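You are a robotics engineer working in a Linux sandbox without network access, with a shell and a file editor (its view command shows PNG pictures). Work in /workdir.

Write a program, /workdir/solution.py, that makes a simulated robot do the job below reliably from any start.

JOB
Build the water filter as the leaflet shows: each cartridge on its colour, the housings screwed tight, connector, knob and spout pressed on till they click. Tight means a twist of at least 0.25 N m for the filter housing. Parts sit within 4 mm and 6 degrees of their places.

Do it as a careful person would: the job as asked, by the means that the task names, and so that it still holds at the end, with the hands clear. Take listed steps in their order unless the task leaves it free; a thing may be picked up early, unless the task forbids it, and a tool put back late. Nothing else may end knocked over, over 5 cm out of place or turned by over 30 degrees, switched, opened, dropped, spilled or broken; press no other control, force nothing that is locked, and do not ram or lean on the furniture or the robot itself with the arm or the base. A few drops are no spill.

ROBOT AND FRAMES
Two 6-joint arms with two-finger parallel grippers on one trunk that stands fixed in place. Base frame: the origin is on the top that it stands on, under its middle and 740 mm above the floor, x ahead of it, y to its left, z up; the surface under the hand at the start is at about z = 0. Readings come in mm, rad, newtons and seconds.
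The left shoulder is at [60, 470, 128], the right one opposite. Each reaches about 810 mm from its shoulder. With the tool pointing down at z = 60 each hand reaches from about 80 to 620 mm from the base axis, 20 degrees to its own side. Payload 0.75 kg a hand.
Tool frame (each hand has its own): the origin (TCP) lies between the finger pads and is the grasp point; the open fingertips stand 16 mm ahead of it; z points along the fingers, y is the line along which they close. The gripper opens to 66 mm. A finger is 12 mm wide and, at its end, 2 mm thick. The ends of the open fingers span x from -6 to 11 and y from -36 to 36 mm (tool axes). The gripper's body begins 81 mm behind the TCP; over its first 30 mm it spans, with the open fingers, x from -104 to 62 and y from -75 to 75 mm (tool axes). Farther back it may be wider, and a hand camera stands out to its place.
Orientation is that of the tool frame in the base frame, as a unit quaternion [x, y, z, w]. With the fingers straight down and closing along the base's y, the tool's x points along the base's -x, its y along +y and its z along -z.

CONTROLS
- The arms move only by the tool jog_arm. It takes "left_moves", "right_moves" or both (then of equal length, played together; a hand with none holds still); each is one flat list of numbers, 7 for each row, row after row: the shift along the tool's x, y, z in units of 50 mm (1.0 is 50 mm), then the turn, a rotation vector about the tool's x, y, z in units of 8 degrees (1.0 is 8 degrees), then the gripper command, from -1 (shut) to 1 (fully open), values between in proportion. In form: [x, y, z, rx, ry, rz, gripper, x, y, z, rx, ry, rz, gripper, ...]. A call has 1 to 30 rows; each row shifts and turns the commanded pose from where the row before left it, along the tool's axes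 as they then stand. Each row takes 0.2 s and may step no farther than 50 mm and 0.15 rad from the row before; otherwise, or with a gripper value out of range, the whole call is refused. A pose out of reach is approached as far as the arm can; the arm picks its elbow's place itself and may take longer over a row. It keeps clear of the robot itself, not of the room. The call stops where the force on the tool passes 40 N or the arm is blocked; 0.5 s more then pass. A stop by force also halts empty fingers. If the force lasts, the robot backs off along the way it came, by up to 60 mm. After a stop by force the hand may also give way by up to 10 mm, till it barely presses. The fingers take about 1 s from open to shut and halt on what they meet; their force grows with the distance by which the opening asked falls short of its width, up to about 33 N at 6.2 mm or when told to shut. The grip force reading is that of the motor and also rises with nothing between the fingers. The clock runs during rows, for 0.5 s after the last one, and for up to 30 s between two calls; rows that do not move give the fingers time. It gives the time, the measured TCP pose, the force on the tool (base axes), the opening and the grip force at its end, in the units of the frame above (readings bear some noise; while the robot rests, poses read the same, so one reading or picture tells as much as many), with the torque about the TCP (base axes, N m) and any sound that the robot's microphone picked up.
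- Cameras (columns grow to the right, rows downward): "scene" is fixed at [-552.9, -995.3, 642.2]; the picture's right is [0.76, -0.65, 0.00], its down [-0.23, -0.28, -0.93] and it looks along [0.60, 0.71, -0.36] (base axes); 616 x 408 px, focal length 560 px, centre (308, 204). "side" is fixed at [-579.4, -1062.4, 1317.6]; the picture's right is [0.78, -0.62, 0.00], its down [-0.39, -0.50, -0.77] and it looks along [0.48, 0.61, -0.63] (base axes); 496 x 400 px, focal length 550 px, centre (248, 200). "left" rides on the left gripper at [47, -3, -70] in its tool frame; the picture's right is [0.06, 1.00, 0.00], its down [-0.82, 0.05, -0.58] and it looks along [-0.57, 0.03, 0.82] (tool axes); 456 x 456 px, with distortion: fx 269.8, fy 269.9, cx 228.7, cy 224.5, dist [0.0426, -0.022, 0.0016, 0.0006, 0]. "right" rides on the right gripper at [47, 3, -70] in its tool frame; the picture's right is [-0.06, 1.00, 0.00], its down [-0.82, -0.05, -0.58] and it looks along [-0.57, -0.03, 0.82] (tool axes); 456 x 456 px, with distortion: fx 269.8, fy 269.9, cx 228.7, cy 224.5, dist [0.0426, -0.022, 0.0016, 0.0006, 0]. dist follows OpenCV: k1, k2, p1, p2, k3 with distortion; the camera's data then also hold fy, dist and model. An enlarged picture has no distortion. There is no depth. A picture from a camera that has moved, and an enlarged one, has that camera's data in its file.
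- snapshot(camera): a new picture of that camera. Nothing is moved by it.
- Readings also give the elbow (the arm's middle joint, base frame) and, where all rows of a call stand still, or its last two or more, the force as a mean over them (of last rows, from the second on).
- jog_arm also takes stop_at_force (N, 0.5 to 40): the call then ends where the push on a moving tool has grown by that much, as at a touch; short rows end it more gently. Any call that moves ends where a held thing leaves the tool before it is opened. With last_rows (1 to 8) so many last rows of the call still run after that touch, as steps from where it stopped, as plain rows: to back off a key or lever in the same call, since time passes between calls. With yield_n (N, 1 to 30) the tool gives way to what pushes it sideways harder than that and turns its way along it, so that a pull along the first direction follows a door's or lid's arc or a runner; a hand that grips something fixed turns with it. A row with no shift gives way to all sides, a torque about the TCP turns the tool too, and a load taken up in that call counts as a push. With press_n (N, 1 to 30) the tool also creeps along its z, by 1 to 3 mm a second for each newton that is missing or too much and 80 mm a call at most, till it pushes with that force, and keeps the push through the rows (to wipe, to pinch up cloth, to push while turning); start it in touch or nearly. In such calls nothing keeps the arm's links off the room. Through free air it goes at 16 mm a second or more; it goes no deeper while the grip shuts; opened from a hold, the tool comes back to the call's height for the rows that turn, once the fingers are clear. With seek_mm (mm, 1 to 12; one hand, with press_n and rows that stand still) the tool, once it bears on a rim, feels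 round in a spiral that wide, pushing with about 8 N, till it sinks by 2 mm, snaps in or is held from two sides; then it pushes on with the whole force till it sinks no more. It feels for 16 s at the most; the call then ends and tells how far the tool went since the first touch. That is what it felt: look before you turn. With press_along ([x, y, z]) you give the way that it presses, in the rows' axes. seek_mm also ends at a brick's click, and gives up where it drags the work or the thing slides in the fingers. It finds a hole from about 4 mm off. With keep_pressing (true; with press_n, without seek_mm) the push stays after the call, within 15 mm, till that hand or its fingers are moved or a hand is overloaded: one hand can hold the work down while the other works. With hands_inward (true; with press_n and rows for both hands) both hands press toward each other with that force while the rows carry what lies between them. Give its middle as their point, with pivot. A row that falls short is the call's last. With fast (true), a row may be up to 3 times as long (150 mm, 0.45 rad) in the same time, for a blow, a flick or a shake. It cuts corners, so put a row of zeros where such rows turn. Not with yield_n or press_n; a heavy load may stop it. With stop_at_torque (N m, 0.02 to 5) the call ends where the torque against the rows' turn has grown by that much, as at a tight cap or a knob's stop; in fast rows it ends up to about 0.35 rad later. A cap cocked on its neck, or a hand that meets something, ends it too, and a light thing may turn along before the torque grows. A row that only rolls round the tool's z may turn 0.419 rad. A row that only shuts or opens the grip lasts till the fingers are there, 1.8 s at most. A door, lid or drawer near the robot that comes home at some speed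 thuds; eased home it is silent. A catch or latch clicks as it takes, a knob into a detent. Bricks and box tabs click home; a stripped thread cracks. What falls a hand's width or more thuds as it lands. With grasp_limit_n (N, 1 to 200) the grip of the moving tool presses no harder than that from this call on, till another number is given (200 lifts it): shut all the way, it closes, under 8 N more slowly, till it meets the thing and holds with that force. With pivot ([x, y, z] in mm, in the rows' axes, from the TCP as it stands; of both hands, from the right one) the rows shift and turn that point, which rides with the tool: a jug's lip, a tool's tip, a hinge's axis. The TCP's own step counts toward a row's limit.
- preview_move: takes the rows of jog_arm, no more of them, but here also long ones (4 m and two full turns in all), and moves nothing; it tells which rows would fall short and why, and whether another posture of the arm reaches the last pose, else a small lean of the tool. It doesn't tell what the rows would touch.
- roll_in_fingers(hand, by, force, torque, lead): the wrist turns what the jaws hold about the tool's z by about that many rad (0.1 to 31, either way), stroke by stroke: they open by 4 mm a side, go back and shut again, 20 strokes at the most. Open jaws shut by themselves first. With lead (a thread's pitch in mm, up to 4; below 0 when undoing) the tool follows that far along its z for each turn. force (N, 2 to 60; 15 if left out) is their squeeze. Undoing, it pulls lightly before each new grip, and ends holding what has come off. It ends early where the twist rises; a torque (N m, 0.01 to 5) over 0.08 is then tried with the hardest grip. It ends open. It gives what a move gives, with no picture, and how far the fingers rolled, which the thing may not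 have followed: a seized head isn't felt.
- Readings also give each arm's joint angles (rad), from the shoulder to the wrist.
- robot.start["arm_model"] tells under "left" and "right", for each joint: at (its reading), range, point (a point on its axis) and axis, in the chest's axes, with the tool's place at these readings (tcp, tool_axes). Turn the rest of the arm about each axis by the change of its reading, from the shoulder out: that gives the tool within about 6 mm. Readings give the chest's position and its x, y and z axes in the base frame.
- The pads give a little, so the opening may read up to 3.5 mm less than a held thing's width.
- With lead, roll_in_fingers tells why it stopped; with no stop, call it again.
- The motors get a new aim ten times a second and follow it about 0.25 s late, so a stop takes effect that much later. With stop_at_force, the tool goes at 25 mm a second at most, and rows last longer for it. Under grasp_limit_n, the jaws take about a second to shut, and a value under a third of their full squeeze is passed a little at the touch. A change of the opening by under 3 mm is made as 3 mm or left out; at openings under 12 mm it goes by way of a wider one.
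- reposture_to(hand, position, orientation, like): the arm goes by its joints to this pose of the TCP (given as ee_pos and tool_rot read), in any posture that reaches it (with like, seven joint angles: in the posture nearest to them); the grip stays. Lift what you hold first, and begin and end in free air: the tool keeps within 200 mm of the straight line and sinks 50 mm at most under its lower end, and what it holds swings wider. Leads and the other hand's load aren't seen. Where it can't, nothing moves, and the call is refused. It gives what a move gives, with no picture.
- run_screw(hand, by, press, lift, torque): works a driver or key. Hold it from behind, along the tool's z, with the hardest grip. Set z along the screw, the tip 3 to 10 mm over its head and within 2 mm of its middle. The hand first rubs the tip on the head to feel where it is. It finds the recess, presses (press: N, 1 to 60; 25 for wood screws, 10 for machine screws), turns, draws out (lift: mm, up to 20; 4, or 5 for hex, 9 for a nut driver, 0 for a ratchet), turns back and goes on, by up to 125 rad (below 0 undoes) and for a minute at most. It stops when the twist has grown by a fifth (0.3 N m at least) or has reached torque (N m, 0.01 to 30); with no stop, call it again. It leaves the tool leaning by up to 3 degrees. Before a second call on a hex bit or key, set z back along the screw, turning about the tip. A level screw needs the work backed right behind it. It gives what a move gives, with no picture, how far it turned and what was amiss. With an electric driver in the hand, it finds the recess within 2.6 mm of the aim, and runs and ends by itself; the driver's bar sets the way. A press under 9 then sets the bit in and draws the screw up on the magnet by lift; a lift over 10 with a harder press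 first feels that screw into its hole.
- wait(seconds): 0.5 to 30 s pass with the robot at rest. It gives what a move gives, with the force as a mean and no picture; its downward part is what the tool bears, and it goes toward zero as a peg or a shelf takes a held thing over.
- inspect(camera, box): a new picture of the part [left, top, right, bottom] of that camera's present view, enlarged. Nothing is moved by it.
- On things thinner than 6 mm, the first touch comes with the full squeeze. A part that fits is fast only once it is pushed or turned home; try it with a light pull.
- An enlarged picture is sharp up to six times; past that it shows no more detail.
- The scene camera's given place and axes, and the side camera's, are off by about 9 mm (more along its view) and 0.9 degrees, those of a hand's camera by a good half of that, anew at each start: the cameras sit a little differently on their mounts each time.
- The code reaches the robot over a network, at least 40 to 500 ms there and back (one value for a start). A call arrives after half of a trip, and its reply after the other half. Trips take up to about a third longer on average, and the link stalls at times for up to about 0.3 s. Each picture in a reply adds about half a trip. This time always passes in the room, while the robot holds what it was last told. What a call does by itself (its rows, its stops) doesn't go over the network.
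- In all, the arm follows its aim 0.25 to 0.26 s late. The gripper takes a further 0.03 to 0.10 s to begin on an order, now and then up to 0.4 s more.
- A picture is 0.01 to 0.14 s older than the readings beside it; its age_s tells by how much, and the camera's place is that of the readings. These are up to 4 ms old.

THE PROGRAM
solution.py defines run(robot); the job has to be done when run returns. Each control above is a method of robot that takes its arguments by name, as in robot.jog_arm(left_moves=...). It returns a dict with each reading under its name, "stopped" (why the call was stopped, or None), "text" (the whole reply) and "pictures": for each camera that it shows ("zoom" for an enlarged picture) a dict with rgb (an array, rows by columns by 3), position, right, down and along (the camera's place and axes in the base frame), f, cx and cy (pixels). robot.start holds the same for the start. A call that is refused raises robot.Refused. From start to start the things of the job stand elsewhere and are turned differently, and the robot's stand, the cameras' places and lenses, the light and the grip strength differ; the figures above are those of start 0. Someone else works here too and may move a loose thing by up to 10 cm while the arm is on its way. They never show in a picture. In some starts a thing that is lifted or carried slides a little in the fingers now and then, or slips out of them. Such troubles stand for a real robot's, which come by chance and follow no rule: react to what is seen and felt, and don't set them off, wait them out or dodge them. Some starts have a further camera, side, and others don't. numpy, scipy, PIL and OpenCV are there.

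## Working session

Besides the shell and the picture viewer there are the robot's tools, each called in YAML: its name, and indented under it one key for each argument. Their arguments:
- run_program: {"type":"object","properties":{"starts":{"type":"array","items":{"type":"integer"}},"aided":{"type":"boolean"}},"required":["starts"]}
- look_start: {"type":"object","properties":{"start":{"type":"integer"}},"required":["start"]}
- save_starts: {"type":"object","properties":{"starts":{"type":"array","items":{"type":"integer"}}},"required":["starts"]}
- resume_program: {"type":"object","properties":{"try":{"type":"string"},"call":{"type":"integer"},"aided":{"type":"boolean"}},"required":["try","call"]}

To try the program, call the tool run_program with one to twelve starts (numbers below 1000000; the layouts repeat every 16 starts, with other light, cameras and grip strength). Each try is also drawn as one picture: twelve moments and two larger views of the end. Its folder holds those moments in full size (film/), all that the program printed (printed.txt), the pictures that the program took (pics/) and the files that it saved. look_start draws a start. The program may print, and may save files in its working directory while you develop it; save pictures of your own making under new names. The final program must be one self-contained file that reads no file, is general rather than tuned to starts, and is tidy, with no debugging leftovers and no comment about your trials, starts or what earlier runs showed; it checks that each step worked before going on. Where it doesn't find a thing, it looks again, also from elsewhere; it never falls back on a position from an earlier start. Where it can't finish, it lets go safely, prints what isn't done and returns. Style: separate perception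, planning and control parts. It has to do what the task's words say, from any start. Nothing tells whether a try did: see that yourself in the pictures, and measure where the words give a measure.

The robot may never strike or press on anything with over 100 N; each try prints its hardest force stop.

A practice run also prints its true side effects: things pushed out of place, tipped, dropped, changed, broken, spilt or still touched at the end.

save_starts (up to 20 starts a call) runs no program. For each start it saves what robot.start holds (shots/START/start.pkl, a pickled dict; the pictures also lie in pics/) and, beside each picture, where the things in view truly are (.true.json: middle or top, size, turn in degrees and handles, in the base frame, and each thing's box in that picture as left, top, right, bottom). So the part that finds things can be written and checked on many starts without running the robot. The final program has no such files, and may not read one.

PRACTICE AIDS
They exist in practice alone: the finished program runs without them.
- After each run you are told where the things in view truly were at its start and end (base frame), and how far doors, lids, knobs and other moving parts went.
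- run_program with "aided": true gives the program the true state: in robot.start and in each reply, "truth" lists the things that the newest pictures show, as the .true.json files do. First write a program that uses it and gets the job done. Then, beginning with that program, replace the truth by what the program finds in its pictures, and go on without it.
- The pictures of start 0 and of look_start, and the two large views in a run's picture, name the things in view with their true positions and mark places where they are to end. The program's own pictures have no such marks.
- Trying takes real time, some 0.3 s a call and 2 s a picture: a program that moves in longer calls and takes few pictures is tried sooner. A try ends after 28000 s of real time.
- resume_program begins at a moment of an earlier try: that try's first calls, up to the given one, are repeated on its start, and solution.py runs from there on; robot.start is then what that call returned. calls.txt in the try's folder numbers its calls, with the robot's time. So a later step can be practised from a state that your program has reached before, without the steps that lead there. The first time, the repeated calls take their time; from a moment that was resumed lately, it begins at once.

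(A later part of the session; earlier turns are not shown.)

resume_program:
  try: "033_start3"
  call: 481
  aided: true

```text
start 3: the program ran to its end; ended at 1274 s after 508 calls; force stops 0; side effects: none; picture: runs/036_start3/film.png
truly, at the start (base frame, mm): filter base middle [295.0, 50.0, 29.0], turned -90.0 degrees; sealing ring middle [184.0, 354.0, 17.0], turned -93.0 degrees; sediment cartridge middle [458.0, 473.0, 48.0], turned 139.0 degrees; sealing ring middle [274.0, 350.0, 17.0], turned -93.0 degrees; carbon cartridge middle [131.0, 250.0, 48.0], turned 101.0 degrees; sealing ring middle [364.0, 345.0, 17.0], turned -93.0 degrees; mineral cartridge middle [446.0, 275.0, 48.0], turned 49.0 degrees; filter housing middle [233.0, -371.0, 28.0], turned -117.0 degrees; filter housing middle [446.0, -166.0, 28.0], turned 78.0 degrees; filter housing middle [430.0, 106.0, 28.0], turned 121.0 degrees; hose connector middle [209.0, -84.0, 10.0], turned 137.0 degrees; flow knob middle [457.0, -64.0, 11.0], turned -126.0 degrees; filter spout middle [504.0, -369.0, 85.0], turned -41.0 degrees; ribbed board middle [274.0, 350.0, 7.0], turned -93.0 degrees; filter leaflet middle [609.0, 50.0, 133.0], turned -90.0 degrees; spout holder middle [483.0, -333.0, 13.0], turned -101.0 degrees
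truly, at the end (base frame, mm): filter base middle [295.0, 50.0, 29.0], turned -90.0 degrees; sealing ring middle [294.0, -15.0, 37.0], turned -105.0 degrees; sediment cartridge middle [295.0, 155.0, 82.0], turned 37.0 degrees; sealing ring middle [295.0, 155.0, 37.0], turned -33.0 degrees; carbon cartridge middle [296.0, 70.0, 82.0], turned 175.0 degrees; sealing ring middle [295.0, 70.0, 36.0], turned -60.0 degrees; mineral cartridge middle [296.0, -15.0, 82.0], turned -26.0 degrees; filter housing middle [295.0, -15.0, 90.0], turned -50.0 degrees; filter housing middle [295.0, 155.0, 90.0], turned -58.0 degrees; filter housing middle [295.0, 70.0, 90.0], turned 170.0 degrees; hose connector middle [209.0, -84.0, 10.0], turned 137.0 degrees; flow knob middle [271.0, -85.0, 51.0], turned 135.0 degrees; filter spout middle [504.0, -369.0, 85.0], turned -41.0 degrees; blue cross handle middle [265.0, -605.0, 14.0], turned -30.0 degrees; red cross handle middle [265.0, -505.0, 14.0], turned -70.0 degrees; valve shroud middle [370.0, -595.0, 14.0], turned -90.0 degrees
an filter housing at [ 449. -167.] R slope 10 cost 4.7 STAGE [ 110. -185.    0.]
 plan filter housing at [ 110. -185.] L slope 40 cost 0.7 
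  enter True left 0.6 push 8 call 745
  seated #22 True 0.28 vs 0.28 [ 0.5 -0.6 -2.9] [0.5 0.2 0. ] TRUE [295. 155.  99.] y-51 t0 z[48.0, 150.0]
  STOPPED jog_arm stopped in row 19 (left hand): the torque grew by the amount asked; the commanded pose is now the measured one call 796
  seated #24 True 0.37 vs 0.22 [ 0.1  0.  -3.2] [0.1 0.1 0. ] TRUE [295. 155.  90.] y-58 t0 z[39.0, 141.0]
STEP 8 call 806 t 1033 real 388
 plan filter housing at [ 237. -373.] R slope 10 cost 1.2 
  enter True left -0.5 push 8 call 859
  seated #29 True 0.41 vs 0.41 [-0.2  0.  -0.1] [ 0.1  0.1 -0. ] TRUE [295. -15.  99.] y-44 t0 z[48.0, 150.0]
  STOPPED jog_arm stopped in row 19 (right hand): the torque grew by the amount asked; the commanded pose is now the measured one call 914
  seated #31 False 0.54 vs 0.26 [-0.1 -0.1 -4.5] [-0.5 -0.1  0. ] TRUE [295. -15.  90.] y-50 t0 z[39.0, 141.0]
  seated #32 True 0.60 vs 0.61 [-0.9  0.4 -2.6] [-0.3 -0.5 -0. ] TRUE [295. -15.  90.] y-50 t0 z[39.0, 141.0]
STEP 9 call 925 t 1196 real 537
 plan flow knob at [460. -64.] R slope 90 cost 1.3 
  HEARD snap call 972
  enter True left -0.6 push 13 call 972
  seated #37 True 0.75 vs 0.27 [-0.1  0.  -1. ] [-0.   1.3 -0. ] TRUE [271. -85.  51.] y135 t0 z[40.0, 61.0]
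STEP 10 call 981 t 1256 real 596
 plan hose connector at [211. -87.] L slope 40 cost 1.8 
hose connector: there is no free way for the arm
 plan hose connector at [211. -87.] L slope 40 cost 1.8 
hose connector: there is no free way for the arm
 plan hose connector at [211. -87.] L slope 40 cost 1.8 
hose connector: there is no free way for the arm
 plan hose connector at [211. -87.] L slope 40 cost 1.8 
hose connector: there is no free way for the arm
 plan hose connector at [211. -87.] L slope 40 cost 1.8 
hose connector: there is no free way for the arm
 plan hose connector at [211. -87.] L slope 40 cost 1.8 
hose connector: there is no free way for the arm
 plan hose connector at [211. -87.] L slope 40 cost 1.8 
hose connector: there is no free way for the arm
call 989 _run
    job.do(STEPS[i])
    ~~~~~~^^^^^^^^^^
  File "solution.py", line 2168, in do
    self.persist(self.fit, step)
    ~~~~~~~~~~~~^^^^^^^^^^^^^^^^
  File "solution.py", line 1934, in persist
    raise Trouble(f"the {step.kind.name} didn't get into its place")
<run_path>.Trouble: the hose connector didn't get into its place
```

```bash
cd /workdir; wc -l src/*; ls dev; cat src/j_job.py
```

```text
   189 src/a_geometry.py
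   124 src/b_robot_model.py
   194 src/c_part_models.py
   235 src/d_fitting.py
    68 src/e_calibration.py
   181 src/f_finding.py
   127 src/f_scene.py
   116 src/f_tracking.py
   346 src/g_planning.py
   202 src/h_arm_control.py
   120 src/i_workcell.py
   268 src/j_job.py
  2170 total
build.sh
c1.py
cal.pkl
cal3.pkl
common.py
e1.py
e10.py
e11.py
e12.py
e13.py
e13b.py
e14.py
e15.py
e16.py
e17.py
e2.py
e3.py
e4.py
e5.py
e6.py
e7.py
e8.py
e9.py
log.py
mk.sh
p_servo.py
replay.py
t1.py
t10.py
t11.py
t12.py
t13.py
t14.py
t15.py
t16.py
t2.py
t3.py
t4.py
t5.py
t6.py
t7.py
t8.py
t9.py
t_base0.py
t_cal3.py
t_cal4.py
t_cover.py
t_err.py
t_err2.py
t_geo0.py
t_geo1.py
t_geo2.py
t_geo3.py
t_geo4.py
t_geo5.py
t_hand.py
t_kin.py
t_kin2.py
t_lay.py
t_parts.py
t_stiff.py
x_cal.py
x_fit.py
x_lib.py


# ======================================================================
# Control: the job
# ======================================================================

ATTEMPTS = 7
RING_TILT = 8 * DEG
TIGHT, WRIST_TRAVEL = 0.4, 2.8
SEARCH_OFFSETS = [(0, 0), (0, 0), (1.3, 0), (-1.3, 0), (0, 1.3), (0, -1.3)]


class Job:
    """Takes the parts to their places, one step of the leaflet after the other."""

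    def __init__(self, robot):
        self.robot = robot
        self.cell = Workcell(robot)
        self.scene = self.cell.scene
        self.arm = self.cell.arms[0]
        self.last_seen = None

    def persist(self, action, step):
        """Repeat the action, setting things right after each trouble, till it says that it is done."""
        for _ in range(ATTEMPTS):
            try:
                if action(step):
                    return
            except Trouble as trouble:
                print(f"{step.kind.name}: {trouble}")
                self.recover()
        raise Trouble(f"the {step.kind.name} didn't get into its place")

    def fit(self, step):
        """Take a part for the step to the base, or else to a place from which that can be done."""
        if not self.scene.of_kind(step.kind) or self.last_seen is not None:
            self.cell.search(step.kind, self.last_seen)
            self.last_seen = None
        if not self.scene.of_kind(step.kind):
            raise Trouble("there is none to be seen")
        transfer = plan_step(self.cell.linkages, self.scene, step)
        self.pick(transfer)
        if transfer.table_pose is not None:
            self.set_down(transfer.table_pose)
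            return False
        self.insert(step)
        return self.check(step, step.let_go if step.kind is HOUSING else step.home)

    def approach(self, transfer):
        """Bring the open fingers around the thing, correcting by what the camera sees on the way."""
        arm = self.arm = self.cell.arm_of(transfer.linkage)
        thing, grip = transfer.thing, transfer.grip
        planned = thing.pose = thing.pose @ transfer.turn
        arm.jaws = jaw_opening(grip)
        self.cell.go(arm, arm.linkage.readings_for(planned @ grip.tool @ shift(z=-STANDOFF)))
        if not track(self.scene, thing, arm.view(), False):
            self.lose(thing)
        moved = difference(thing.pose @ grip.tool, planned @ grip.tool)
        if np.linalg.norm(moved[:3]) > 22 or np.linalg.norm(moved[3:]) > 20 * DEG:
            raise Trouble("it isn't where it was")
        stroke = Stroke(arm, (thing.pose @ grip.tool)[:3, 2], thing.pose @ grip.tool, PADS)
        if stroke.run_to(38, 16, within=2.5):
            if not track(self.scene, thing, arm.view(thing.middle, 1.5 * thing.kind.size + 20), True):
                stroke.back_out(STANDOFF)
                self.lose(thing)
            stroke.goal = thing.pose @ grip.tool
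            stroke.run_to(0, 7, 8, within=1.2)
        if stroke.push > 4:
            stroke.relax(2)
        if stroke.left > min(0.6 * grip.width, 8):
            stroke.back_out(STANDOFF)
            raise Trouble("the fingers met something on their way")
        return stroke

    def lose(self, thing):
        self.scene.things.remove(thing)
        self.last_seen = thing.middle
        raise Trouble("it has gone from its place")

    def pick(self, transfer):
        thing, grip = transfer.thing, transfer.grip
        stroke = self.approach(transfer)
        arm = self.arm
        held = inverse(arm.tool) @ thing.pose
        arm.set_jaws(0)
        if abs(arm.opening + 0.8 - grip.width) > min(4.5, 0.45 * grip.width):
            arm.set_jaws(jaw_opening(grip))
            stroke.back_out(STANDOFF)
            raise Trouble("the fingers didn't close on it")
        self.scene.things.remove(thing)
        arm.load = Load(thing.kind, grip, shift(y=-(held @ grip.tool)[1, 3]) @ held)
        if not Stroke(arm, UP, shift(z=LIFT) @ arm.tool, held[:3, 3]).leave(7):
            raise Trouble("it doesn't come free")

    def hover(self, part_pose, heights):
        """Carry the part over a pose, which it gives back turned as suits the hand."""
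        arm, obstacles = self.arm, self.scene.obstacles()
        part_pose = best_turn(arm.linkage, arm.load, part_pose, obstacles, heights[-1])
        self.cell.go(arm, highest_hover(arm.linkage, part_pose @ inverse(arm.load.pose), heights, arm.balls(), obstacles))
        return part_pose

    def release(self, stroke):
        arm, grip = self.arm, self.arm.load.grip
        if stroke.push > 3:
            stroke.relax(2)
        arm.load = None
        arm.set_jaws(jaw_opening(grip))
        self.withdraw()

    def withdraw(self, distance=STANDOFF):
        arm = self.arm
        Stroke(arm, -arm.tool[:3, 2], arm.tool @ shift(z=-distance), PADS).leave(8)

    def set_down(self, table_pose):
        arm, load = self.arm, self.arm.load
        table_pose = self.hover(table_pose, [LIFT])
        track_load(self.scene, arm.view(), load, False)
        table_pose = aligned(load.kind, table_pose, arm.tool @ load.pose)
        stroke = Stroke(arm, -UP, table_pose @ inverse(load.pose), carry(load.pose, load.kind.middle))
        stroke.run_to(7, 10)
        stroke.run_to(-9, 2.5, 6, is_guided=True)
        self.scene.things.append(Thing(load.kind, table_pose))
        self.release(stroke)

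    def sight(self, step, is_close):
        """See how the base stands and how the part sits in the fingers."""
        arm, scene = self.arm, self.scene
        seat = carry(scene.base.pose @ step.pose(step.mouth), [0, 0, 10])
        view = arm.view(seat, 110 if step.kind in (KNOB, CONNECTOR, SPOUT) else 150) if is_close else arm.view()
        return track_base(scene, view, arm.load, is_close) and track_load(scene, view, arm.load, is_close)

    def seat_goal(self, step, offset=(0, 0)):
        """The pose of the tool that has the part where it is to be let go."""
        load = self.arm.load
        seat = aligned(step.kind, self.scene.base.pose @ shift(*offset) @ step.pose(step.let_go), self.arm.tool @ load.pose)
        if step.kind is RING:
            wall = load.grip.tool[1, 3]
            seat = seat @ shift(y=wall + 0.8 * np.sign(wall)) @ about(0, np.sign(wall) * RING_TILT) @ shift(y=-wall)
        return seat @ inverse(load.pose)

    def insert(self, step):
        arm, scene = self.arm, self.scene
        depth, free = step.mouth - step.let_go, step.clear - step.let_go
        heights = [free + more for more in (70, 45) if sees_seat(arm.linkage, step, arm.load.grip, step.clear + more)]
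        for _ in range(2):
            self.hover(scene.base.pose @ step.pose(step.let_go), heights + [free + HOVER])
            if self.sight(step, False):
                break
            self.cell.find_base()
        else:
            raise Trouble("it can't be made out over its place")
        stroke = Stroke(arm, -scene.base.pose[:3, 2], self.seat_goal(step), arm.load.pose[:3, 3])
        if step.kind is HOUSING and not (stroke.run_to(free + 6, 14, within=1.5) and stroke.run_to(depth + 25, 12, 9)):
            stroke.back_out(free + HOVER)
            raise Trouble("it doesn't pass over the cartridge")
        for offset in SEARCH_OFFSETS:
            stroke.run_to(depth + (16 if step.kind is RING else 10), 14, within=1.5)
            self.sight(step, True)
            stroke.goal, stroke.point = self.seat_goal(step, offset), arm.load.pose[:3, 3]
            if self.enter(step, stroke):
                return self.release(stroke)
            stroke.back_out(depth + 18)
        stroke.back_out(free + HOVER)
        raise Trouble("it doesn't go into its place")

    def enter(self, step, stroke):
        """Lead the part from just over its seat to where it is let go; False if it sticks on the way."""
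        depth = step.mouth - step.let_go
        if step.kind is RING:
            stroke.run_to(7, 2.5, 7, within=0.6)
            stroke.run_to(0, 2, 6, within=0.6)
            return stroke.left < 3
        stroke.run_to(depth + 2, 2.5, 7, within=0.6)
        stroke.run_to(depth - 3, 2, 7)
        if stroke.left > max(depth - 3, 1.5) + 0.7:
            return False
        stroke.run_to(3, 4, 7, is_guided=True)
        stroke.press(step.push)
        return bool(self.arm.heard) if step.clicks else stroke.left < 3

    def check(self, step, height):
        """Look whether the part sits at that height in its place. If it is near but not in it, it counts as loose."""
        scene, kind = self.scene, step.kind
        middle, size = carry(scene.base.pose @ step.pose(height), kind.middle), 1.3 * kind.size + 70
        for look in range(3):
            views = self.cell.views_around(middle, look, size)[-1:] if look else [self.arm.view(middle, size)]
            scene.mount(step, height)
            for view in views:
                track_base(scene, view, None, not look)
            scene.mount(step, None)
            offset = seated_pose(scene, step, views, height)
            if is_seated(offset):
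                scene.mount(step, height)
                return True
            if offset is not None and look:
                scene.things.append(Thing(kind, scene.base.pose @ step.pose(height) @ offset))
                return False
        self.last_seen = middle
        return False

    def tighten(self, step):
        """Take the housing from above and screw it down till it is tight."""
        scene = self.scene
        linkage, tool = plan_screwing(self.cell.linkages, scene.base.pose @ step.pose(step.let_go), scene.obstacles())
        arm = self.arm = self.cell.arm_of(linkage)
        place = inverse(scene.base.pose) @ tool
        arm.jaws = FULL_OPENING
        self.cell.go(arm, highest_hover(linkage, tool, [70, 45], arm.balls(), scene.obstacles()))
        if not track_base(scene, arm.view(), None, False):
            self.cell.find_base()
            return False
        stroke = Stroke(arm, -scene.base.pose[:3, 2], scene.base.pose @ place, np.zeros(3))
        if not (stroke.run_to(33, 12, within=1.5) and stroke.run_to(0, 8, 8, within=0.8)):
            raise Trouble("the fingers don't get around it")
        is_tight = self.screw(step)
        arm.set_jaws(FULL_OPENING)
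        arm.roll(0.0, 0.4)
        self.withdraw(60)
        return self.check(step, step.home) and is_tight

    def screw(self, step):
        """Turn the housing stroke by stroke: briskly down its thread, slowly where it may get tight."""
        arm = self.arm
        brisk = 2 * np.pi * (step.let_go - step.home) / THREAD_PITCH - 2.0
        for _ in range(7):
            arm.set_jaws(FULL_OPENING)
            arm.roll(-WRIST_TRAVEL, 0.4)
            arm.set_jaws(0)
            if abs(arm.opening - SCREWING_GRIP.width) > 5:
                raise Trouble("the fingers didn't close on it")
            try:
                while arm.aim[5] < WRIST_TRAVEL - 0.01:
                    span = min(WRIST_TRAVEL - arm.aim[5], np.clip(brisk, 1.4, 2.8))
                    arm.roll(arm.aim[5] + span, 0.3 if brisk >= span else 0.05, stop_at_torque=TIGHT)
                    arm.nudge(np.zeros(3), -UP * THREAD_PITCH * span / (2 * np.pi))
                    brisk -= span
            except Trouble:
                arm.set_jaws(FULL_OPENING)
                arm.renew_aim(arm.joints)
                return True
        return False

    def recover(self):
        """Get the hand into free air, and what it still holds onto the table."""
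        arm = self.arm
        for _ in range(3):
            try:
                if arm.load and not arm.is_holding:
                    arm.load, self.last_seen = None, carry(arm.tool, PADS)
                if not arm.load:
                    arm.set_jaws(max(arm.jaws, 30))
                if min(clearances(arm.linkage, arm.joints, arm.balls(), self.scene.obstacles())) < 25:
                    Stroke(arm, UP, shift(z=LIFT) @ arm.tool, PADS).leave(7)
                if arm.load:
                    self.set_down(plan_put_away(arm.linkage, arm.load, arm.tool, self.scene.obstacles()))
                return
            except Trouble as trouble:
                print(trouble)

    def build(self):
        self.cell.survey()
        for step in STEPS:
            self.do(step)

    def do(self, step):
        self.persist(self.fit, step)
        if step.kind is HOUSING:
            self.persist(self.tighten, step)
```

```bash
cd /workdir; cat src/g_planning.py
```

```text
# ======================================================================
# Planning
# ======================================================================

STANDOFF, LIFT, HOVER = 85.0, 45.0, 25.0
AZIMUTHS = about(2, np.arange(24) * 15 * DEG)


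def surface_balls(solids):
    """Balls (x, y, z, radius) that fill out round solids."""
    balls = []
    for s in solids:
        radius = min(s.radius, s.half[2], 9.0)
        for z in np.linspace(-1, 1, 2 + int(s.half[2] / 10)) * (s.half[2] - radius):
            centres = circle(s.radius - radius, z, 1 + int((s.radius - radius) / 2))
            balls.append(np.c_[carry(s.frame, centres), np.full(len(centres), radius)])
    return np.vstack(balls)


def clearances(linkage, joints, balls, obstacles):
    """How far the forearm, and the balls that ride with the tool, stay from the obstacles and the table."""
    _, elbow, forearm, _, tool = (linkage.footing() @ link for link in linkage.links(linkage.true_joints(joints)))
    along = np.linspace(0.15, 1, 6)[:, None]
    arm = elbow[..., None, :3, 3] * (1 - along) + forearm[..., None, :3, 3] * along
    centres = np.concatenate([carry(tool, balls[:, :3]), arm], -2)
    radii = np.r_[balls[:, 3], np.full(len(along), 36.0)]
    return (distance_to(obstacles, centres, 85.0) - radii).min(-1), (centres[..., 2] - radii).min(-1)


def arm_hull(linkage, joints):
    """Solids around a whole arm, for the other one to keep off."""
    _, elbow, forearm, _, tool = linkage.links(linkage.true_joints(joints))
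    return [rod(55, linkage.shoulder, elbow[:3, 3], BLACK), rod(45, elbow[:3, 3], forearm[:3, 3], BLACK),
            *placed([block([-112, -76, -230], [62, 76, -65], BLACK), block([-25, -60, -65], [28, 60, 17], BLACK)], tool)]


def posture_costs(linkage, tools, way, balls, obstacles, least=1.0):
    """Cost of moving straight between each tool pose and that pose shifted by `way`; infinite if it can't be done."""
    path = np.repeat(tools[:, None], 4, 1)
    path[..., :3, 3] += np.array([0, 0.15, 0.5, 1])[:, None] * np.broadcast_to(way, (len(tools), 3))[:, None]
    joints = linkage.readings_for(path)
    margin = joint_margin(joints).min(1)
    sweep = np.nan_to_num(np.abs(np.diff(joints, axis=1))).max((1, 2))
    costs = np.full(len(tools), np.inf)
    able = (margin > 0.07) & (sweep < 0.6)
    if able.any():
        gap, floor = (c.min(1) for c in clearances(linkage, joints[able], balls, obstacles))
        cost = 2 * (np.maximum(0.35 - margin[able], 0) / 0.28) ** 2 + sweep[able]
        cost += (np.abs(joints[able, 0]) @ [0, 0, 0, 0.2, 0, 0.08]) ** 2 + 0.15 * np.maximum(joints[able, 0, 4] - 1.6, 0)
        cost += 3 * (np.maximum(12 - gap, 0) / 10) ** 2 + 0.5 * np.maximum(30 - gap, 0) / 30
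        costs[able] = np.where((gap > least) & (floor > 0.3), cost, np.inf)
    return costs


def jaw_opening(grip):
    return min(FULL_OPENING, grip.width + 18)


def grip_costs(linkage, kind, part_poses, choices, obstacles, rise):
    """Cost of each grip (rows) on the part at each pose (columns).

    The open hand comes or goes along its fingers, and the part goes or comes straight up or down.
    """
    costs = []
    for grip in choices:
        balls = hand_balls(jaw_opening(grip))
        tools = part_poses @ grip.tool
        cost = posture_costs(linkage, tools, -STANDOFF * tools[:, :3, 2], balls, obstacles)
        able = np.isfinite(cost)
        cost[able] = (cost[able] + posture_costs(linkage, tools[able], rise * UP, balls, obstacles)) / 2
        costs.append(cost + 12 * np.abs(tools[:, 2, 1]))
    return np.array(costs)


@functools.cache
def fitting_grips(kind):
    """The grips at which the hand, on its way in, keeps off the part itself."""
    fitting = []
    for grip in kind.grips:
        balls = hand_balls(jaw_opening(grip))
        path = np.array([grip.tool @ shift(z=-back) for back in np.linspace(0, STANDOFF, 12)])
        gaps = distance_to(kind.hull, carry(path, balls[:, :3])) - balls[:, 3]
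        if gaps.min() > 2 and gaps[:, balls[:, 3] > 0].min() > 6:
            fitting.append(grip)
    return fitting


@dataclass
class Transfer:
    """How one arm takes a thing: the grip, turned about the part's axis, and where it is to be put."""
    cost: float
    thing: Thing = None
    linkage: Linkage = None
    grip: Grip = None
    turn: np.ndarray = None
    table_pose: np.ndarray = None


def turns_of(kind):
    return AZIMUTHS if kind.is_round else AZIMUTHS[:1]


def costs_at(linkages, kind, part_pose, obstacles, rise=LIFT):
    """Costs by arm, grip and turn about the part's axis."""
    return np.array([grip_costs(linkage, kind, part_pose @ turns_of(kind), fitting_grips(kind), obstacles, rise)
                     for linkage in linkages])


def best_transfer(linkages, thing, picks, places):
    """The cheapest way to take the thing, given the costs by arm, grip and turn at both ends."""
    choices = fitting_grips(thing.kind)
    totals = picks.min(2) + places.min(2) + [grip.cost for grip in choices]
    arm, grip = np.unravel_index(totals.argmin(), totals.shape)
    return Transfer(totals.min(), thing, linkages[arm], choices[grip], turns_of(thing.kind)[picks[arm, grip].argmin()])


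def free_spots(thing, obstacles, count=22):
    """Places on the table with much room around them, well apart."""
    spots = lattice(np.arange(110, 500, 15), np.arange(-440, 460, 15), 0)
    room = np.minimum(distance_to(obstacles, spots + 10 * UP, 130.0), distance_to(obstacles, spots + 110 * UP, 130.0))
    room -= 0.03 * np.linalg.norm(spots - [280, 0, 0], axis=1)
    chosen = []
    while len(chosen) < count and room.max() > 20:
        chosen.append(spots[room.argmax()])
        room[np.linalg.norm(spots - chosen[-1], axis=1) < 55] = 0
    return chosen


def table_costs(linkages, kind, part_poses, usable, obstacles):
    """Costs by arm, grip and pose of a part on the table, for the usable pairs of arm and grip."""
    costs = np.full((*usable.shape, len(part_poses)), np.inf)
    for arm, grip in np.argwhere(usable):
        costs[arm, grip] = grip_costs(linkages[arm], kind, part_poses, [fitting_grips(kind)[grip]], obstacles, LIFT)[0]
    return costs


def table_poses(thing, rest, obstacles):
    """Poses in that rest, by spot and heading, and what it costs that they are close to other things."""
    poses = np.array([shift(*spot) @ AZIMUTHS[::2] @ rest.pose for spot in free_spots(thing, obstacles)]).reshape(-1, 4, 4)
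    room = distance_to(obstacles, carry(poses, surface_points(thing.kind.hull))).min(-1, initial=60)
    return poses, np.where(room > 15, (60 - room) / 30, np.inf)


def staged_transfer(linkages, thing, picks, places, obstacles):
    """The cheapest way to put the thing down where one arm, with one grip, can take it to its goal."""
    best, kind = Transfer(np.inf), thing.kind
    grip_cost = np.array([grip.cost for grip in fitting_grips(kind)])
    first, second = picks.min(2) + grip_cost, places.min(2) + grip_cost
    for rest in kind.rests:
        if not rest.is_on_table or not np.isfinite(first).any() or not np.isfinite(second).any():
            continue
        poses, crowding = table_poses(thing, rest, obstacles)
        down, up = (table_costs(linkages, kind, poses, cost < cost.min() + 3, obstacles) for cost in (first, second))
        onward = (up + second[..., None]).min((0, 1))
        if not rest.has_heading:
            onward = onward.reshape(-1, 12).min(1).repeat(12)
        down = down + onward + crowding + 3 + rest.has_heading
        transfer = best_transfer(linkages, thing, picks, down)
        if transfer.cost < best.cost:
            arm, grip = linkages.index(transfer.linkage), fitting_grips(kind).index(transfer.grip)
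            best = replace(transfer, table_pose=poses[down[arm, grip].argmin()])
    return best


def stroke_of(step):
    return step.clear + HOVER - step.let_go


def sees_seat(linkage, step, grip, height):
    """Whether the camera has the mouth of the seat in view, with the part held at that height over it."""
    x, y, depth = carry(inverse(step.pose(height) @ grip.tool @ linkage.camera_mount()), (*step.at, step.mouth))
    return max(abs(x), abs(y)) < 0.76 * depth


def plan_step(linkages, scene, step):
    """Which thing to take for the step and how: straight to the base, or else first to a better place."""
    blind = [not sees_seat(linkages[0], step, grip, step.clear + 15) for grip in fitting_grips(step.kind)]
    options = []
    for thing in scene.of_kind(step.kind):
        obstacles = scene.obstacles(thing)
        places = costs_at(linkages, step.kind, scene.base.pose @ step.pose(step.let_go), obstacles, stroke_of(step))
        places[:, blind] = np.inf
        options.append((thing, costs_at(linkages, step.kind, thing.pose, obstacles), places))
    transfers = [best_transfer(linkages, *option) for option in options]
    if min(transfer.cost for transfer in transfers) > 4.5:
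        transfers += [staged_transfer(linkages, *option, scene.obstacles(option[0])) for option in options]
    best = min(transfers, key=lambda transfer: transfer.cost)
    if not np.isfinite(best.cost):
        raise Trouble(f"no hand can take the {step.kind.name} to its place")
    return best


def raised(linkage, joints, height):
    """The posture with the tool lifted to the height, and drawn in where the arm is too short for that."""
    _, _, forearm, _, tool = linkage.links(joints)
    wrist = forearm[:3, 3] - linkage.shoulder + max(height - tool[2, 3], 0) * UP
    wrist[2] = min(wrist[2], 520)
    wrist[:2] *= min(1.0, np.sqrt(592 ** 2 - wrist[2] ** 2) / np.hypot(*wrist[:2]))
    out = np.r_[linkage.reach(wrist + linkage.shoulder), joints[3:]]
    out[4] -= (out[1:3].sum() - joints[1:3].sum()) * np.cos(joints[3])
    return np.clip(out, JOINT_LOW + 0.05, JOINT_HIGH - 0.05)


def between(linkage, waypoints, most_mm, most_turn):
    """Postures along the straight legs between the waypoints, spaced within the limits; without the first."""
    postures = []
    for a, b in zip(waypoints, waypoints[1:]):
        fine = linkage.forward(np.linspace(a, b, 13))
        steps = np.array([difference(p, q) for p, q in zip(fine, fine[1:])])
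        need = max(np.linalg.norm(steps[:, :3], axis=1).max() / most_mm,
                   np.linalg.norm(steps[:, 3:], axis=1).max() / most_turn)
        postures += list(np.linspace(a, b, int(12 * need) + 2)[1:])
    return np.array(postures)


def plan_route(linkage, start, goal, balls, obstacles):
    """Waypoints from one posture to another, over whatever stands between."""
    def gaps_at(postures):
        return np.minimum(*clearances(linkage, postures, balls, obstacles))

    heights = (0, 150, 210, 280, 350, 420)
    routes = [[start, goal]] + [[start, raised(linkage, start, a), raised(linkage, goal, b), goal]
                                for a, b in itertools.product(heights, heights) if 0 < a + b and abs(a - b) < 160]
    drawn_in = [np.r_[q[0], -0.55, 1.6, 0, 1.9, q[5]] for q in (start, goal)]
    routes.append([start, raised(linkage, start, 300), *drawn_in, raised(linkage, goal, 300), goal])
    needed = min(12.0, gaps_at(np.array([start, goal])).min() - 2)
    best, least = None, np.inf
    for route in routes:
        postures = between(linkage, route, 18, 0.14)
        gaps = gaps_at(postures)
        cost = len(postures) + (np.maximum(45 - gaps, 0) ** 2).sum() / 60
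        if gaps.min() > needed and cost < least:
            best, least = route, cost
        if best is route and gaps.min() > 45:
            break
    if best is None:
        raise Trouble("there is no free way for the arm")
    return best


def viewpoints(linkage, target, distances, elevations, balls, obstacles, rolls=(0,)):
    """Postures from which the camera sees the target past the fingers, with their costs and the camera's places."""
    bearing = np.arctan2(*(target - linkage.shoulder)[1::-1])
    options = np.array(list(itertools.product(distances, elevations, np.arange(-120, 121, 20), rolls)), float)
    distance, (elevation, azimuth, roll) = options[:, 0], options[:, 1:].T * DEG
    sights = shift(*target) @ about(2, bearing + azimuth) @ about(1, np.pi / 2 + elevation) @ about(2, roll)
    sights[:, :3, 3] -= distance[:, None] * sights[:, :3, 2]
    tools = sights @ about(1, 19 * DEG) @ shift(*-linkage.camera_mount()[:3, 3])
    costs = posture_costs(linkage, tools, np.zeros(3), balls, obstacles, least=30)
    able = np.isfinite(costs) & (tools[:, 2, 3] > 70)
    return linkage.readings_for(tools[able]), costs[able], sights[able, :3, 3]


def spread_out(postures, count):
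    """So many of the postures, as unlike as can be, in an order that saves travel."""
    scaled = postures * [2.5, 2, 2, 1.2, 1.5, 0.8]
    chosen = [np.linalg.norm(scaled - scaled.mean(0), axis=1).argmin()]
    while len(chosen) < min(count, len(postures)):
        chosen.append(np.linalg.norm(scaled[:, None] - scaled[chosen], axis=2).min(1).argmax())
    order = [chosen.pop(0)]
    while chosen:
        order.append(chosen.pop(np.linalg.norm(scaled[chosen] - scaled[order[-1]], axis=1).argmin()))
    return postures[order]


def overhead_posture(linkage, x, y, yaw, height, lean):
    """The fingers down at that place, which is given for the left arm and mirrored for the right."""
    side = np.sign(linkage.shoulder[1])
    return linkage.readings_for(flat(x, side * y, side * yaw * DEG, height) @ about(1, (180 + lean) * DEG))


def parking_posture(linkage):
    return overhead_posture(linkage, 243, 640, 43, 330, 0)


def survey_postures(linkage):
    """Postures from which an arm's camera covers its half of the table."""
    places = [(240, 350, 90), (360, 350, 60), (300, 450, 0), (360, 250, -90), (240, 150, -120)]
    return [overhead_posture(linkage, *place, 320, 10) for place in places]


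def calibration_postures(linkage, target, distances, obstacles):
    postures, costs, _ = viewpoints(linkage, target, distances, (40, 55, 70, 85), hand_balls(FULL_OPENING), obstacles,
                                    (-35, 0, 35))
    cheapest = np.argsort(costs)[:max(20, len(costs) // 2)]
    return spread_out(postures[cheapest], 8) if len(cheapest) else []


def looking_postures(linkage, target, distances, elevations, count, balls, obstacles, hiding):
    """So many easy postures with a free sight of the target, from different sides."""
    postures, costs, eyes = viewpoints(linkage, target, distances, elevations, balls, obstacles)
    if not len(postures):
        return []
    sights = unit(eyes - target)
    costs += 3 * (cast(placed(hiding, shift(*-target)), sights)[0] < min(distances))
    chosen = []
    for _ in range(min(count, len(postures))):
        chosen.append(costs.argmin())
        costs += 5 * np.maximum(1 - angle_between(sights, sights[chosen[-1]]) / (50 * DEG), 0)
    return postures[chosen]


def best_turn(linkage, load, part_pose, obstacles, rise):
    """The part's pose, turned about its axis so that the hand that holds it is best off."""
    poses = part_pose @ turns_of(load.kind)
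    for grip in (replace(load.grip, tool=inverse(load.pose)), load.grip):
        costs = grip_costs(linkage, load.kind, poses, [grip], obstacles, rise)[0]
        if np.isfinite(costs.min()):
            return poses[costs.argmin()]
    raise Trouble(f"the hand can't put the {load.kind.name} there")


def highest_hover(linkage, tool, heights, balls, obstacles):
    """The posture at the first of the heights over the tool pose from which it can be reached straight down."""
    for height in heights:
        if np.isfinite(posture_costs(linkage, shift(z=heights[-1])[None] @ tool, (height - heights[-1]) * UP, balls, obstacles))[0]:
            break
    return linkage.readings_for(shift(z=height) @ tool)


def plan_put_away(linkage, load, tool, obstacles):
    """A pose on the table for the held part; upright as it is held, if it can't be laid as it rests."""
    thing, grip = Thing(load.kind, tool @ load.pose), replace(load.grip, tool=inverse(load.pose))
    as_held = Rest(pose(thing.pose[:3, :3], (0, 0, 0)), 0)
    as_held.pose[2, 3] = -carry(as_held.pose, surface_points(load.kind.hull))[:, 2].min()
    for rests in ([rest for rest in load.kind.rests if rest.is_on_table], [as_held]):
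        poses, crowding = map(np.concatenate, zip(*(table_poses(thing, rest, obstacles) for rest in rests)))
        costs = grip_costs(linkage, load.kind, poses, [grip], obstacles, LIFT)[0] + crowding
        if np.isfinite(costs).any():
            return poses[costs.argmin()]
    raise Trouble(f"there is no room to put the {load.kind.name} down")


def plan_screwing(linkages, housing, obstacles):
    """The arm that has most room to turn the housing from above, and a pose for its tool."""
    tools = housing @ AZIMUTHS @ SCREWING_GRIP.tool
    options = []
    for linkage in linkages:
        costs = posture_costs(linkage, tools, 45 * UP, hand_balls(FULL_OPENING), obstacles)
        options.append((np.minimum(costs, 20).mean(), costs.min(), linkage, tools[costs.argmin()]))
    _, cost, linkage, tool = min(options, key=lambda option: option[0])
    if not np.isfinite(cost):
        raise Trouble("no hand can take the housing from above")
    return linkage, tool
```

```bash
cd /workdir; cat src/h_arm_control.py src/i_workcell.py
```

```text
# ======================================================================
# Control: one arm
# ======================================================================


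class Arm:
    """Moves one arm, and keeps its latest readings and the posture that it was last told to take."""

    def __init__(self, robot, side):
        self.robot, self.side = robot, side
        reading = self.read_pose(robot.start)
        self.linkage = Linkage(side, inverse(reading) @ picture_pose(self.fresh_picture()))
        self.heard = []
        self.take(robot.start)
        self.aim, self.aim_is_known = self.joints, False
        self.jaws = self.opening
        self.load = None

    def read_pose(self, reply):
        return pose(Rotation.from_quat(reply[f"{self.side}_tool_rot"]).as_matrix(), reply[f"{self.side}_ee_pos"])

    def take(self, reply):
        self.joints = self.linkage.solve(self.read_pose(reply))
        self.force = np.array(reply[f"{self.side}_wrist_force"])
        self.torque = np.array(reply[f"{self.side}_wrist_torque"])
        self.opening = reply[f"{self.side}_gripper_width"]
        if reply.get("heard"):
            self.heard.append(str(reply["heard"]))

    @property
    def tool(self):
        return self.linkage.true_tool(self.joints)

    @property
    def is_holding(self):
        return self.load is not None and self.opening > min(0.5 * self.load.grip.width, 5.0)

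    def balls(self):
        """Balls around the hand and what it holds."""
        held = [surface_balls(placed(self.load.kind.hull, self.load.pose))] if self.load else []
        return np.vstack([hand_balls(self.opening), *held])

    @property
    def twist(self):
        """The torque against the tool's rolling on."""
        return -self.torque @ self.tool[:3, 2]

    def fresh_picture(self):
        return self.robot.snapshot(camera=self.side)["pictures"][self.side]

    def view(self, target=None, size=None):
        """A new picture; with a target, one that is enlarged to about that size (mm) around it."""
        return self.as_view(self.fresh_picture() if target is None else self.enlarged(target, size))

    def enlarged(self, target, size):
        x, y, depth = carry(inverse(self.tool @ self.linkage.camera_mount()), target)
        depth = max(depth, 30.0)
        half = np.clip(135 * size / depth, 45, 228)
        centre = np.clip(228 + 270 * np.array([x, y]) / depth, half, 456 - half)
        box = [int(v) for v in (*(centre - half), *(centre + half))]
        return self.robot.inspect(camera=self.side, box=box)["pictures"]["zoom"]

    def as_view(self, picture):
        joints = self.linkage.solve(picture_pose(picture) @ inverse(self.linkage.mount))
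        return View(picture, self.linkage, joints, self.opening)

    def play(self, postures, **options):
        """Run through the postures, a row each."""
        poses = self.linkage.forward(np.vstack([self.aim, postures]))
        steps = inverse(poses[:-1]) @ poses[1:]
        rows = np.c_[steps[:, :3, 3] / 50, turn_vector(steps[:, :3, :3]) / (8 * DEG),
                     np.full(len(steps), min(2 * self.jaws / FULL_OPENING - 1, 1.0))].round(7)
        for first in range(0, len(rows), 30):
            reply = self.robot.jog_arm(**{f"{self.side}_moves": rows[first:first + 30].ravel().tolist()}, **options)
            self.take(reply)
            self.aim = postures[first:first + 30][-1]
            if reply["stopped"]:
                self.aim, self.aim_is_known = self.joints, False
                raise Trouble(f"the {self.side} arm stopped: {reply['stopped']}")
            if self.load and not self.is_holding:
                raise Trouble(f"the {self.load.kind.name} slipped out of the fingers")

    def renew_aim(self, joints):
        """Go to a posture by an absolute command, after which the aim is known again."""
        tool = self.linkage.forward(joints)
        like = np.insert(joints * JOINT_SIGNS[self.side], 2, 0.0)
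        try:
            self.take(self.robot.reposture_to(hand=self.side, position=tool[:3, 3].tolist(), like=like.tolist(),
                                              orientation=Rotation.from_matrix(tool[:3, :3]).as_quat().tolist()))
            self.aim, self.aim_is_known = joints, True
        except self.robot.Refused:
            self.aim = self.joints

    def follow(self, waypoints):
        """Travel through free air and come to rest."""
        postures = between(self.linkage, [self.aim, *waypoints], 42, 0.135)
        self.play(np.vstack([postures, postures[-1]]))
        strayed = difference(self.linkage.forward(self.joints), self.linkage.forward(self.aim))
        if not self.aim_is_known or np.linalg.norm(strayed[:3]) > 22 or np.abs(self.joints - self.aim).max() > 0.3:
            self.renew_aim(self.aim)

    def roll(self, to, pace, **options):
        """Turn the last joint alone, to that angle."""
        postures = np.tile(self.aim, (int(abs(to - self.aim[5]) / pace) + 1, 1))
        postures[:, 5] = np.linspace(self.aim[5], to, len(postures) + 1)[1:]
        self.play(postures, **options)

    def set_jaws(self, opening):
        self.jaws = opening
        self.play(self.aim[None])

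    def nudge(self, point, way, rotation=(0, 0, 0)):
        """Shift the aim, and turn it about the point (tool frame)."""
        aimed = self.linkage.true_tool(self.aim)
        axes = turn(rotation) @ aimed[:3, :3]
        target = pose(axes, carry(aimed, point) + way - axes @ point)
        change = self.linkage.readings_for(target) - self.linkage.readings_for(aimed)
        if not np.abs(change).max() < 0.7:
            raise Trouble("the arm is at the end of its reach")
        self.play(between(self.linkage, [self.aim, self.aim + change], 42, 0.135))


class Stroke:
    """Leads a point of the tool along a straight line to its goal, step by step, and feels what it meets.

    Friction in the joints reads as force and makes the tool trail its aim, so each step corrects the
    last, and the force counts from what it was in free motion.
    """

    def __init__(self, arm, along, goal, point):
        self.arm, self.along, self.goal, self.point = arm, along, goal, np.asarray(point, float)
        self.free_forces, self.free_lag = [], np.zeros(6)

    @property
    def error(self):
        return carry(self.goal, self.point) - carry(self.arm.tool, self.point)

    @property
    def left(self):
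        return self.error @ self.along

    @property
    def aside(self):
        return self.error - self.left * self.along

    @property
    def push(self):
        free = np.median(self.free_forces[-5:]) if len(self.free_forces) > 1 else 14.0
        return -self.arm.force @ self.along - free

    def step(self, advance, is_guided=False):
        """Go on and correct the course; where the part is guided by its seat, only a gross error."""
        aside, twist = self.aside, difference(self.goal, self.arm.tool)[3:]
        off, angle, left = np.linalg.norm(aside), np.linalg.norm(twist), self.left
        sideways = unit(aside) * (0.4 * max(off - 1.2, 0) if is_guided else 0.8 * off)
        turning = unit(twist) * min(0.7 * angle, 0.1) * (angle > (2.0 if is_guided else 0.5) * DEG)
        self.arm.nudge(self.point, sideways + advance * self.along, turning)
        if left - self.left > max(0.65 * advance, 0.8) and self.push < 4:
            self.free_forces.append(-self.arm.force @ self.along)
            self.free_lag = self.arm.aim - self.arm.joints

    def run_to(self, end, pace, limit=12.0, within=np.inf, is_guided=False):
        """Go on till `end` mm are left and the point is so near its line. False if the push passes the limit first."""
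        patience = 6
        for _ in range(70):
            remaining = self.left - end
            if self.push > limit:
                return False
            if remaining < 0.7 and (np.linalg.norm(self.aside) < within or not patience):
                return True
            patience -= remaining < 0.7
            self.step(np.clip(0.55 * remaining, 1.5, pace) * (remaining >= 0.7), is_guided)
        raise Trouble("the arm doesn't follow its aim")

    def press(self, limit):
        """Push on until there is a click, or the push passes the limit."""
        self.arm.heard.clear()
        for _ in range(40):
            if self.arm.heard or self.push > limit or self.left < -8:
                return
            self.step(2.0, is_guided=True)

    def relax(self, back=0.0):
        """Take the push off, and draw the aim back by so much more."""
        eased = self.arm.linkage.true_tool(self.arm.joints + self.free_lag)
        self.arm.play(between(self.arm.linkage, [self.arm.aim, self.arm.linkage.readings_for(
            shift(*-back * self.along) @ eased)], 42, 0.135))

    def leave(self, pace):
        """Go to a goal in free air, gently at first. False if something holds the tool back."""
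        whole = self.left
        for _ in range(20):
            if self.left < 4 or self.push > 18:
                break
            self.step(min(self.left, pace + 0.8 * max(whole - self.left, 0)))
        return self.left < 4

    def back_out(self, distance):
        """Return along the line till so much is left."""
        return Stroke(self.arm, -self.along, shift(*-distance * self.along) @ self.goal, self.point).leave(7)


# ======================================================================
# Control: both arms, and looking about
# ======================================================================


class Workcell:
    """Moves one arm at a time clear of everything, and keeps the scene up to date."""

    def __init__(self, robot):
        self.arms = [Arm(robot, side) for side in SHOULDERS]
        self.linkages = [arm.linkage for arm in self.arms]
        self.scene = Scene()
        self.parked = set()

    def arm_of(self, linkage):
        return self.arms[self.linkages.index(linkage)]

    def other(self, arm):
        return self.arms[1 - self.arms.index(arm)]

    def nearest_arms(self, place):
        return sorted(self.arms, key=lambda arm: np.linalg.norm(place - arm.linkage.shoulder))

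    def travel(self, arm, joints):
        other = self.other(arm)
        obstacles = self.scene.obstacles() + arm_hull(other.linkage, other.joints)
        arm.follow(plan_route(arm.linkage, arm.joints, joints, arm.balls(), obstacles)[1:])

    def park(self, arm):
        if arm not in self.parked:
            self.travel(arm, parking_posture(arm.linkage))
            self.parked.add(arm)

    def go(self, arm, joints):
        self.park(self.other(arm))
        self.parked.discard(arm)
        self.travel(arm, joints)

    def views_from(self, arm, postures, target=None, size=None):
        """Views from those of the postures that the arm can get to."""
        for posture in postures:
            try:
                self.go(arm, posture)
            except Trouble:
                if arm.load and not arm.is_holding:
                    raise
            else:
                yield arm.view(target, size)

    def views_around(self, target, count, size=None, distances=(280, 350), elevations=(50, 65, 80)):
        """Views of a place from several sides, by the arm that holds a part or else the nearest that can."""
        for arm in [arm for arm in self.arms if arm.load] or self.nearest_arms(target):
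            postures = looking_postures(arm.linkage, target, distances, elevations, count, arm.balls(),
                                        self.scene.obstacles(), [s for s in self.scene.hulls() if distance_to([s], target) > 0])
            if len(postures):
                return list(self.views_from(arm, postures, target if size else None, size))
        return []

    def survey(self):
        """Look over the table, calibrate the arms, and find the job's things."""
        scene = self.scene
        views = [arm.view() for arm in self.arms]
        for arm in self.arms:
            self.park(arm)
        for arm in self.arms:
            views += self.views_from(arm, survey_postures(arm.linkage))
        views += self.calibrate(views)
        for view in views:
            view.locate()
        scene.explore(views)
        if any(scene.missing(kind) > 0 for kinds in SEARCH_ORDER for kind in kinds):
            views = list(self.sweep())
            scene.explore(views)
        for holder in scene.of_kind(HOLDER):
            scene.seek([SPOUT], self.views_around(holder.middle + 70 * UP, 3, 260, (300, 350), (45, 55, 70)))
        scene.fence_off()

    def calibrate(self, views):
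        """Find the base, and calibrate both arms on it. Gives the views that this took."""
        calibration, more = Calibration(self.linkages), []
        calibration.begin(views[::-1])
        for arm in self.arms[::-1]:
            for distances in ((290, 360, 450), (320, 400)):
                target = carry(calibration.base, SLAB_TOP * UP)
                for view in self.views_from(arm, calibration_postures(arm.linkage, target, distances, self.scene.obstacles())):
                    calibration.use(view)
                    more.append(view)
                if len(calibration.sightings[arm.linkage]) >= 7:
                    break
            if len(calibration.sightings[arm.linkage]) < 4:
                raise Trouble(f"the {arm.side} hand doesn't see the base well enough")
            arm.linkage.calibrated = True
        self.scene.base.pose = calibration.base
        self.scene.things.append(self.scene.base)
        return more

    def sweep(self):
        """Views of the whole table, piece by piece."""
        for row, y in enumerate(np.linspace(-420, 560, 6)):
            for x in (170, 430)[::1 - 2 * (row % 2)]:
                yield from self.views_around(np.array([x, y, 20.0]), 1, distances=(330, 400), elevations=(65, 80))

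    def search(self, kind, near):
        """Look for a part that is missing: around the place, if there is one, and then all over the table."""
        if near is not None:
            views = self.views_around(np.r_[near[:2], 20.0], 3)
            self.scene.seek([kind], views, near[:2] + [[-190], [190]])
        if self.scene.missing(kind) > 0:
            self.scene.seek([kind], list(self.sweep()))

    def find_base(self):
        """Look for the base from farther off."""
        base = self.scene.base
        for view in self.views_around(carry(base.pose, SLAB_TOP * UP), 3, distances=(360, 430)):
            load = next((arm.load for arm in self.arms if arm.load), None)
            if refind_base(self.scene, view, load):
                return
        raise Trouble("the base isn't to be seen")
```

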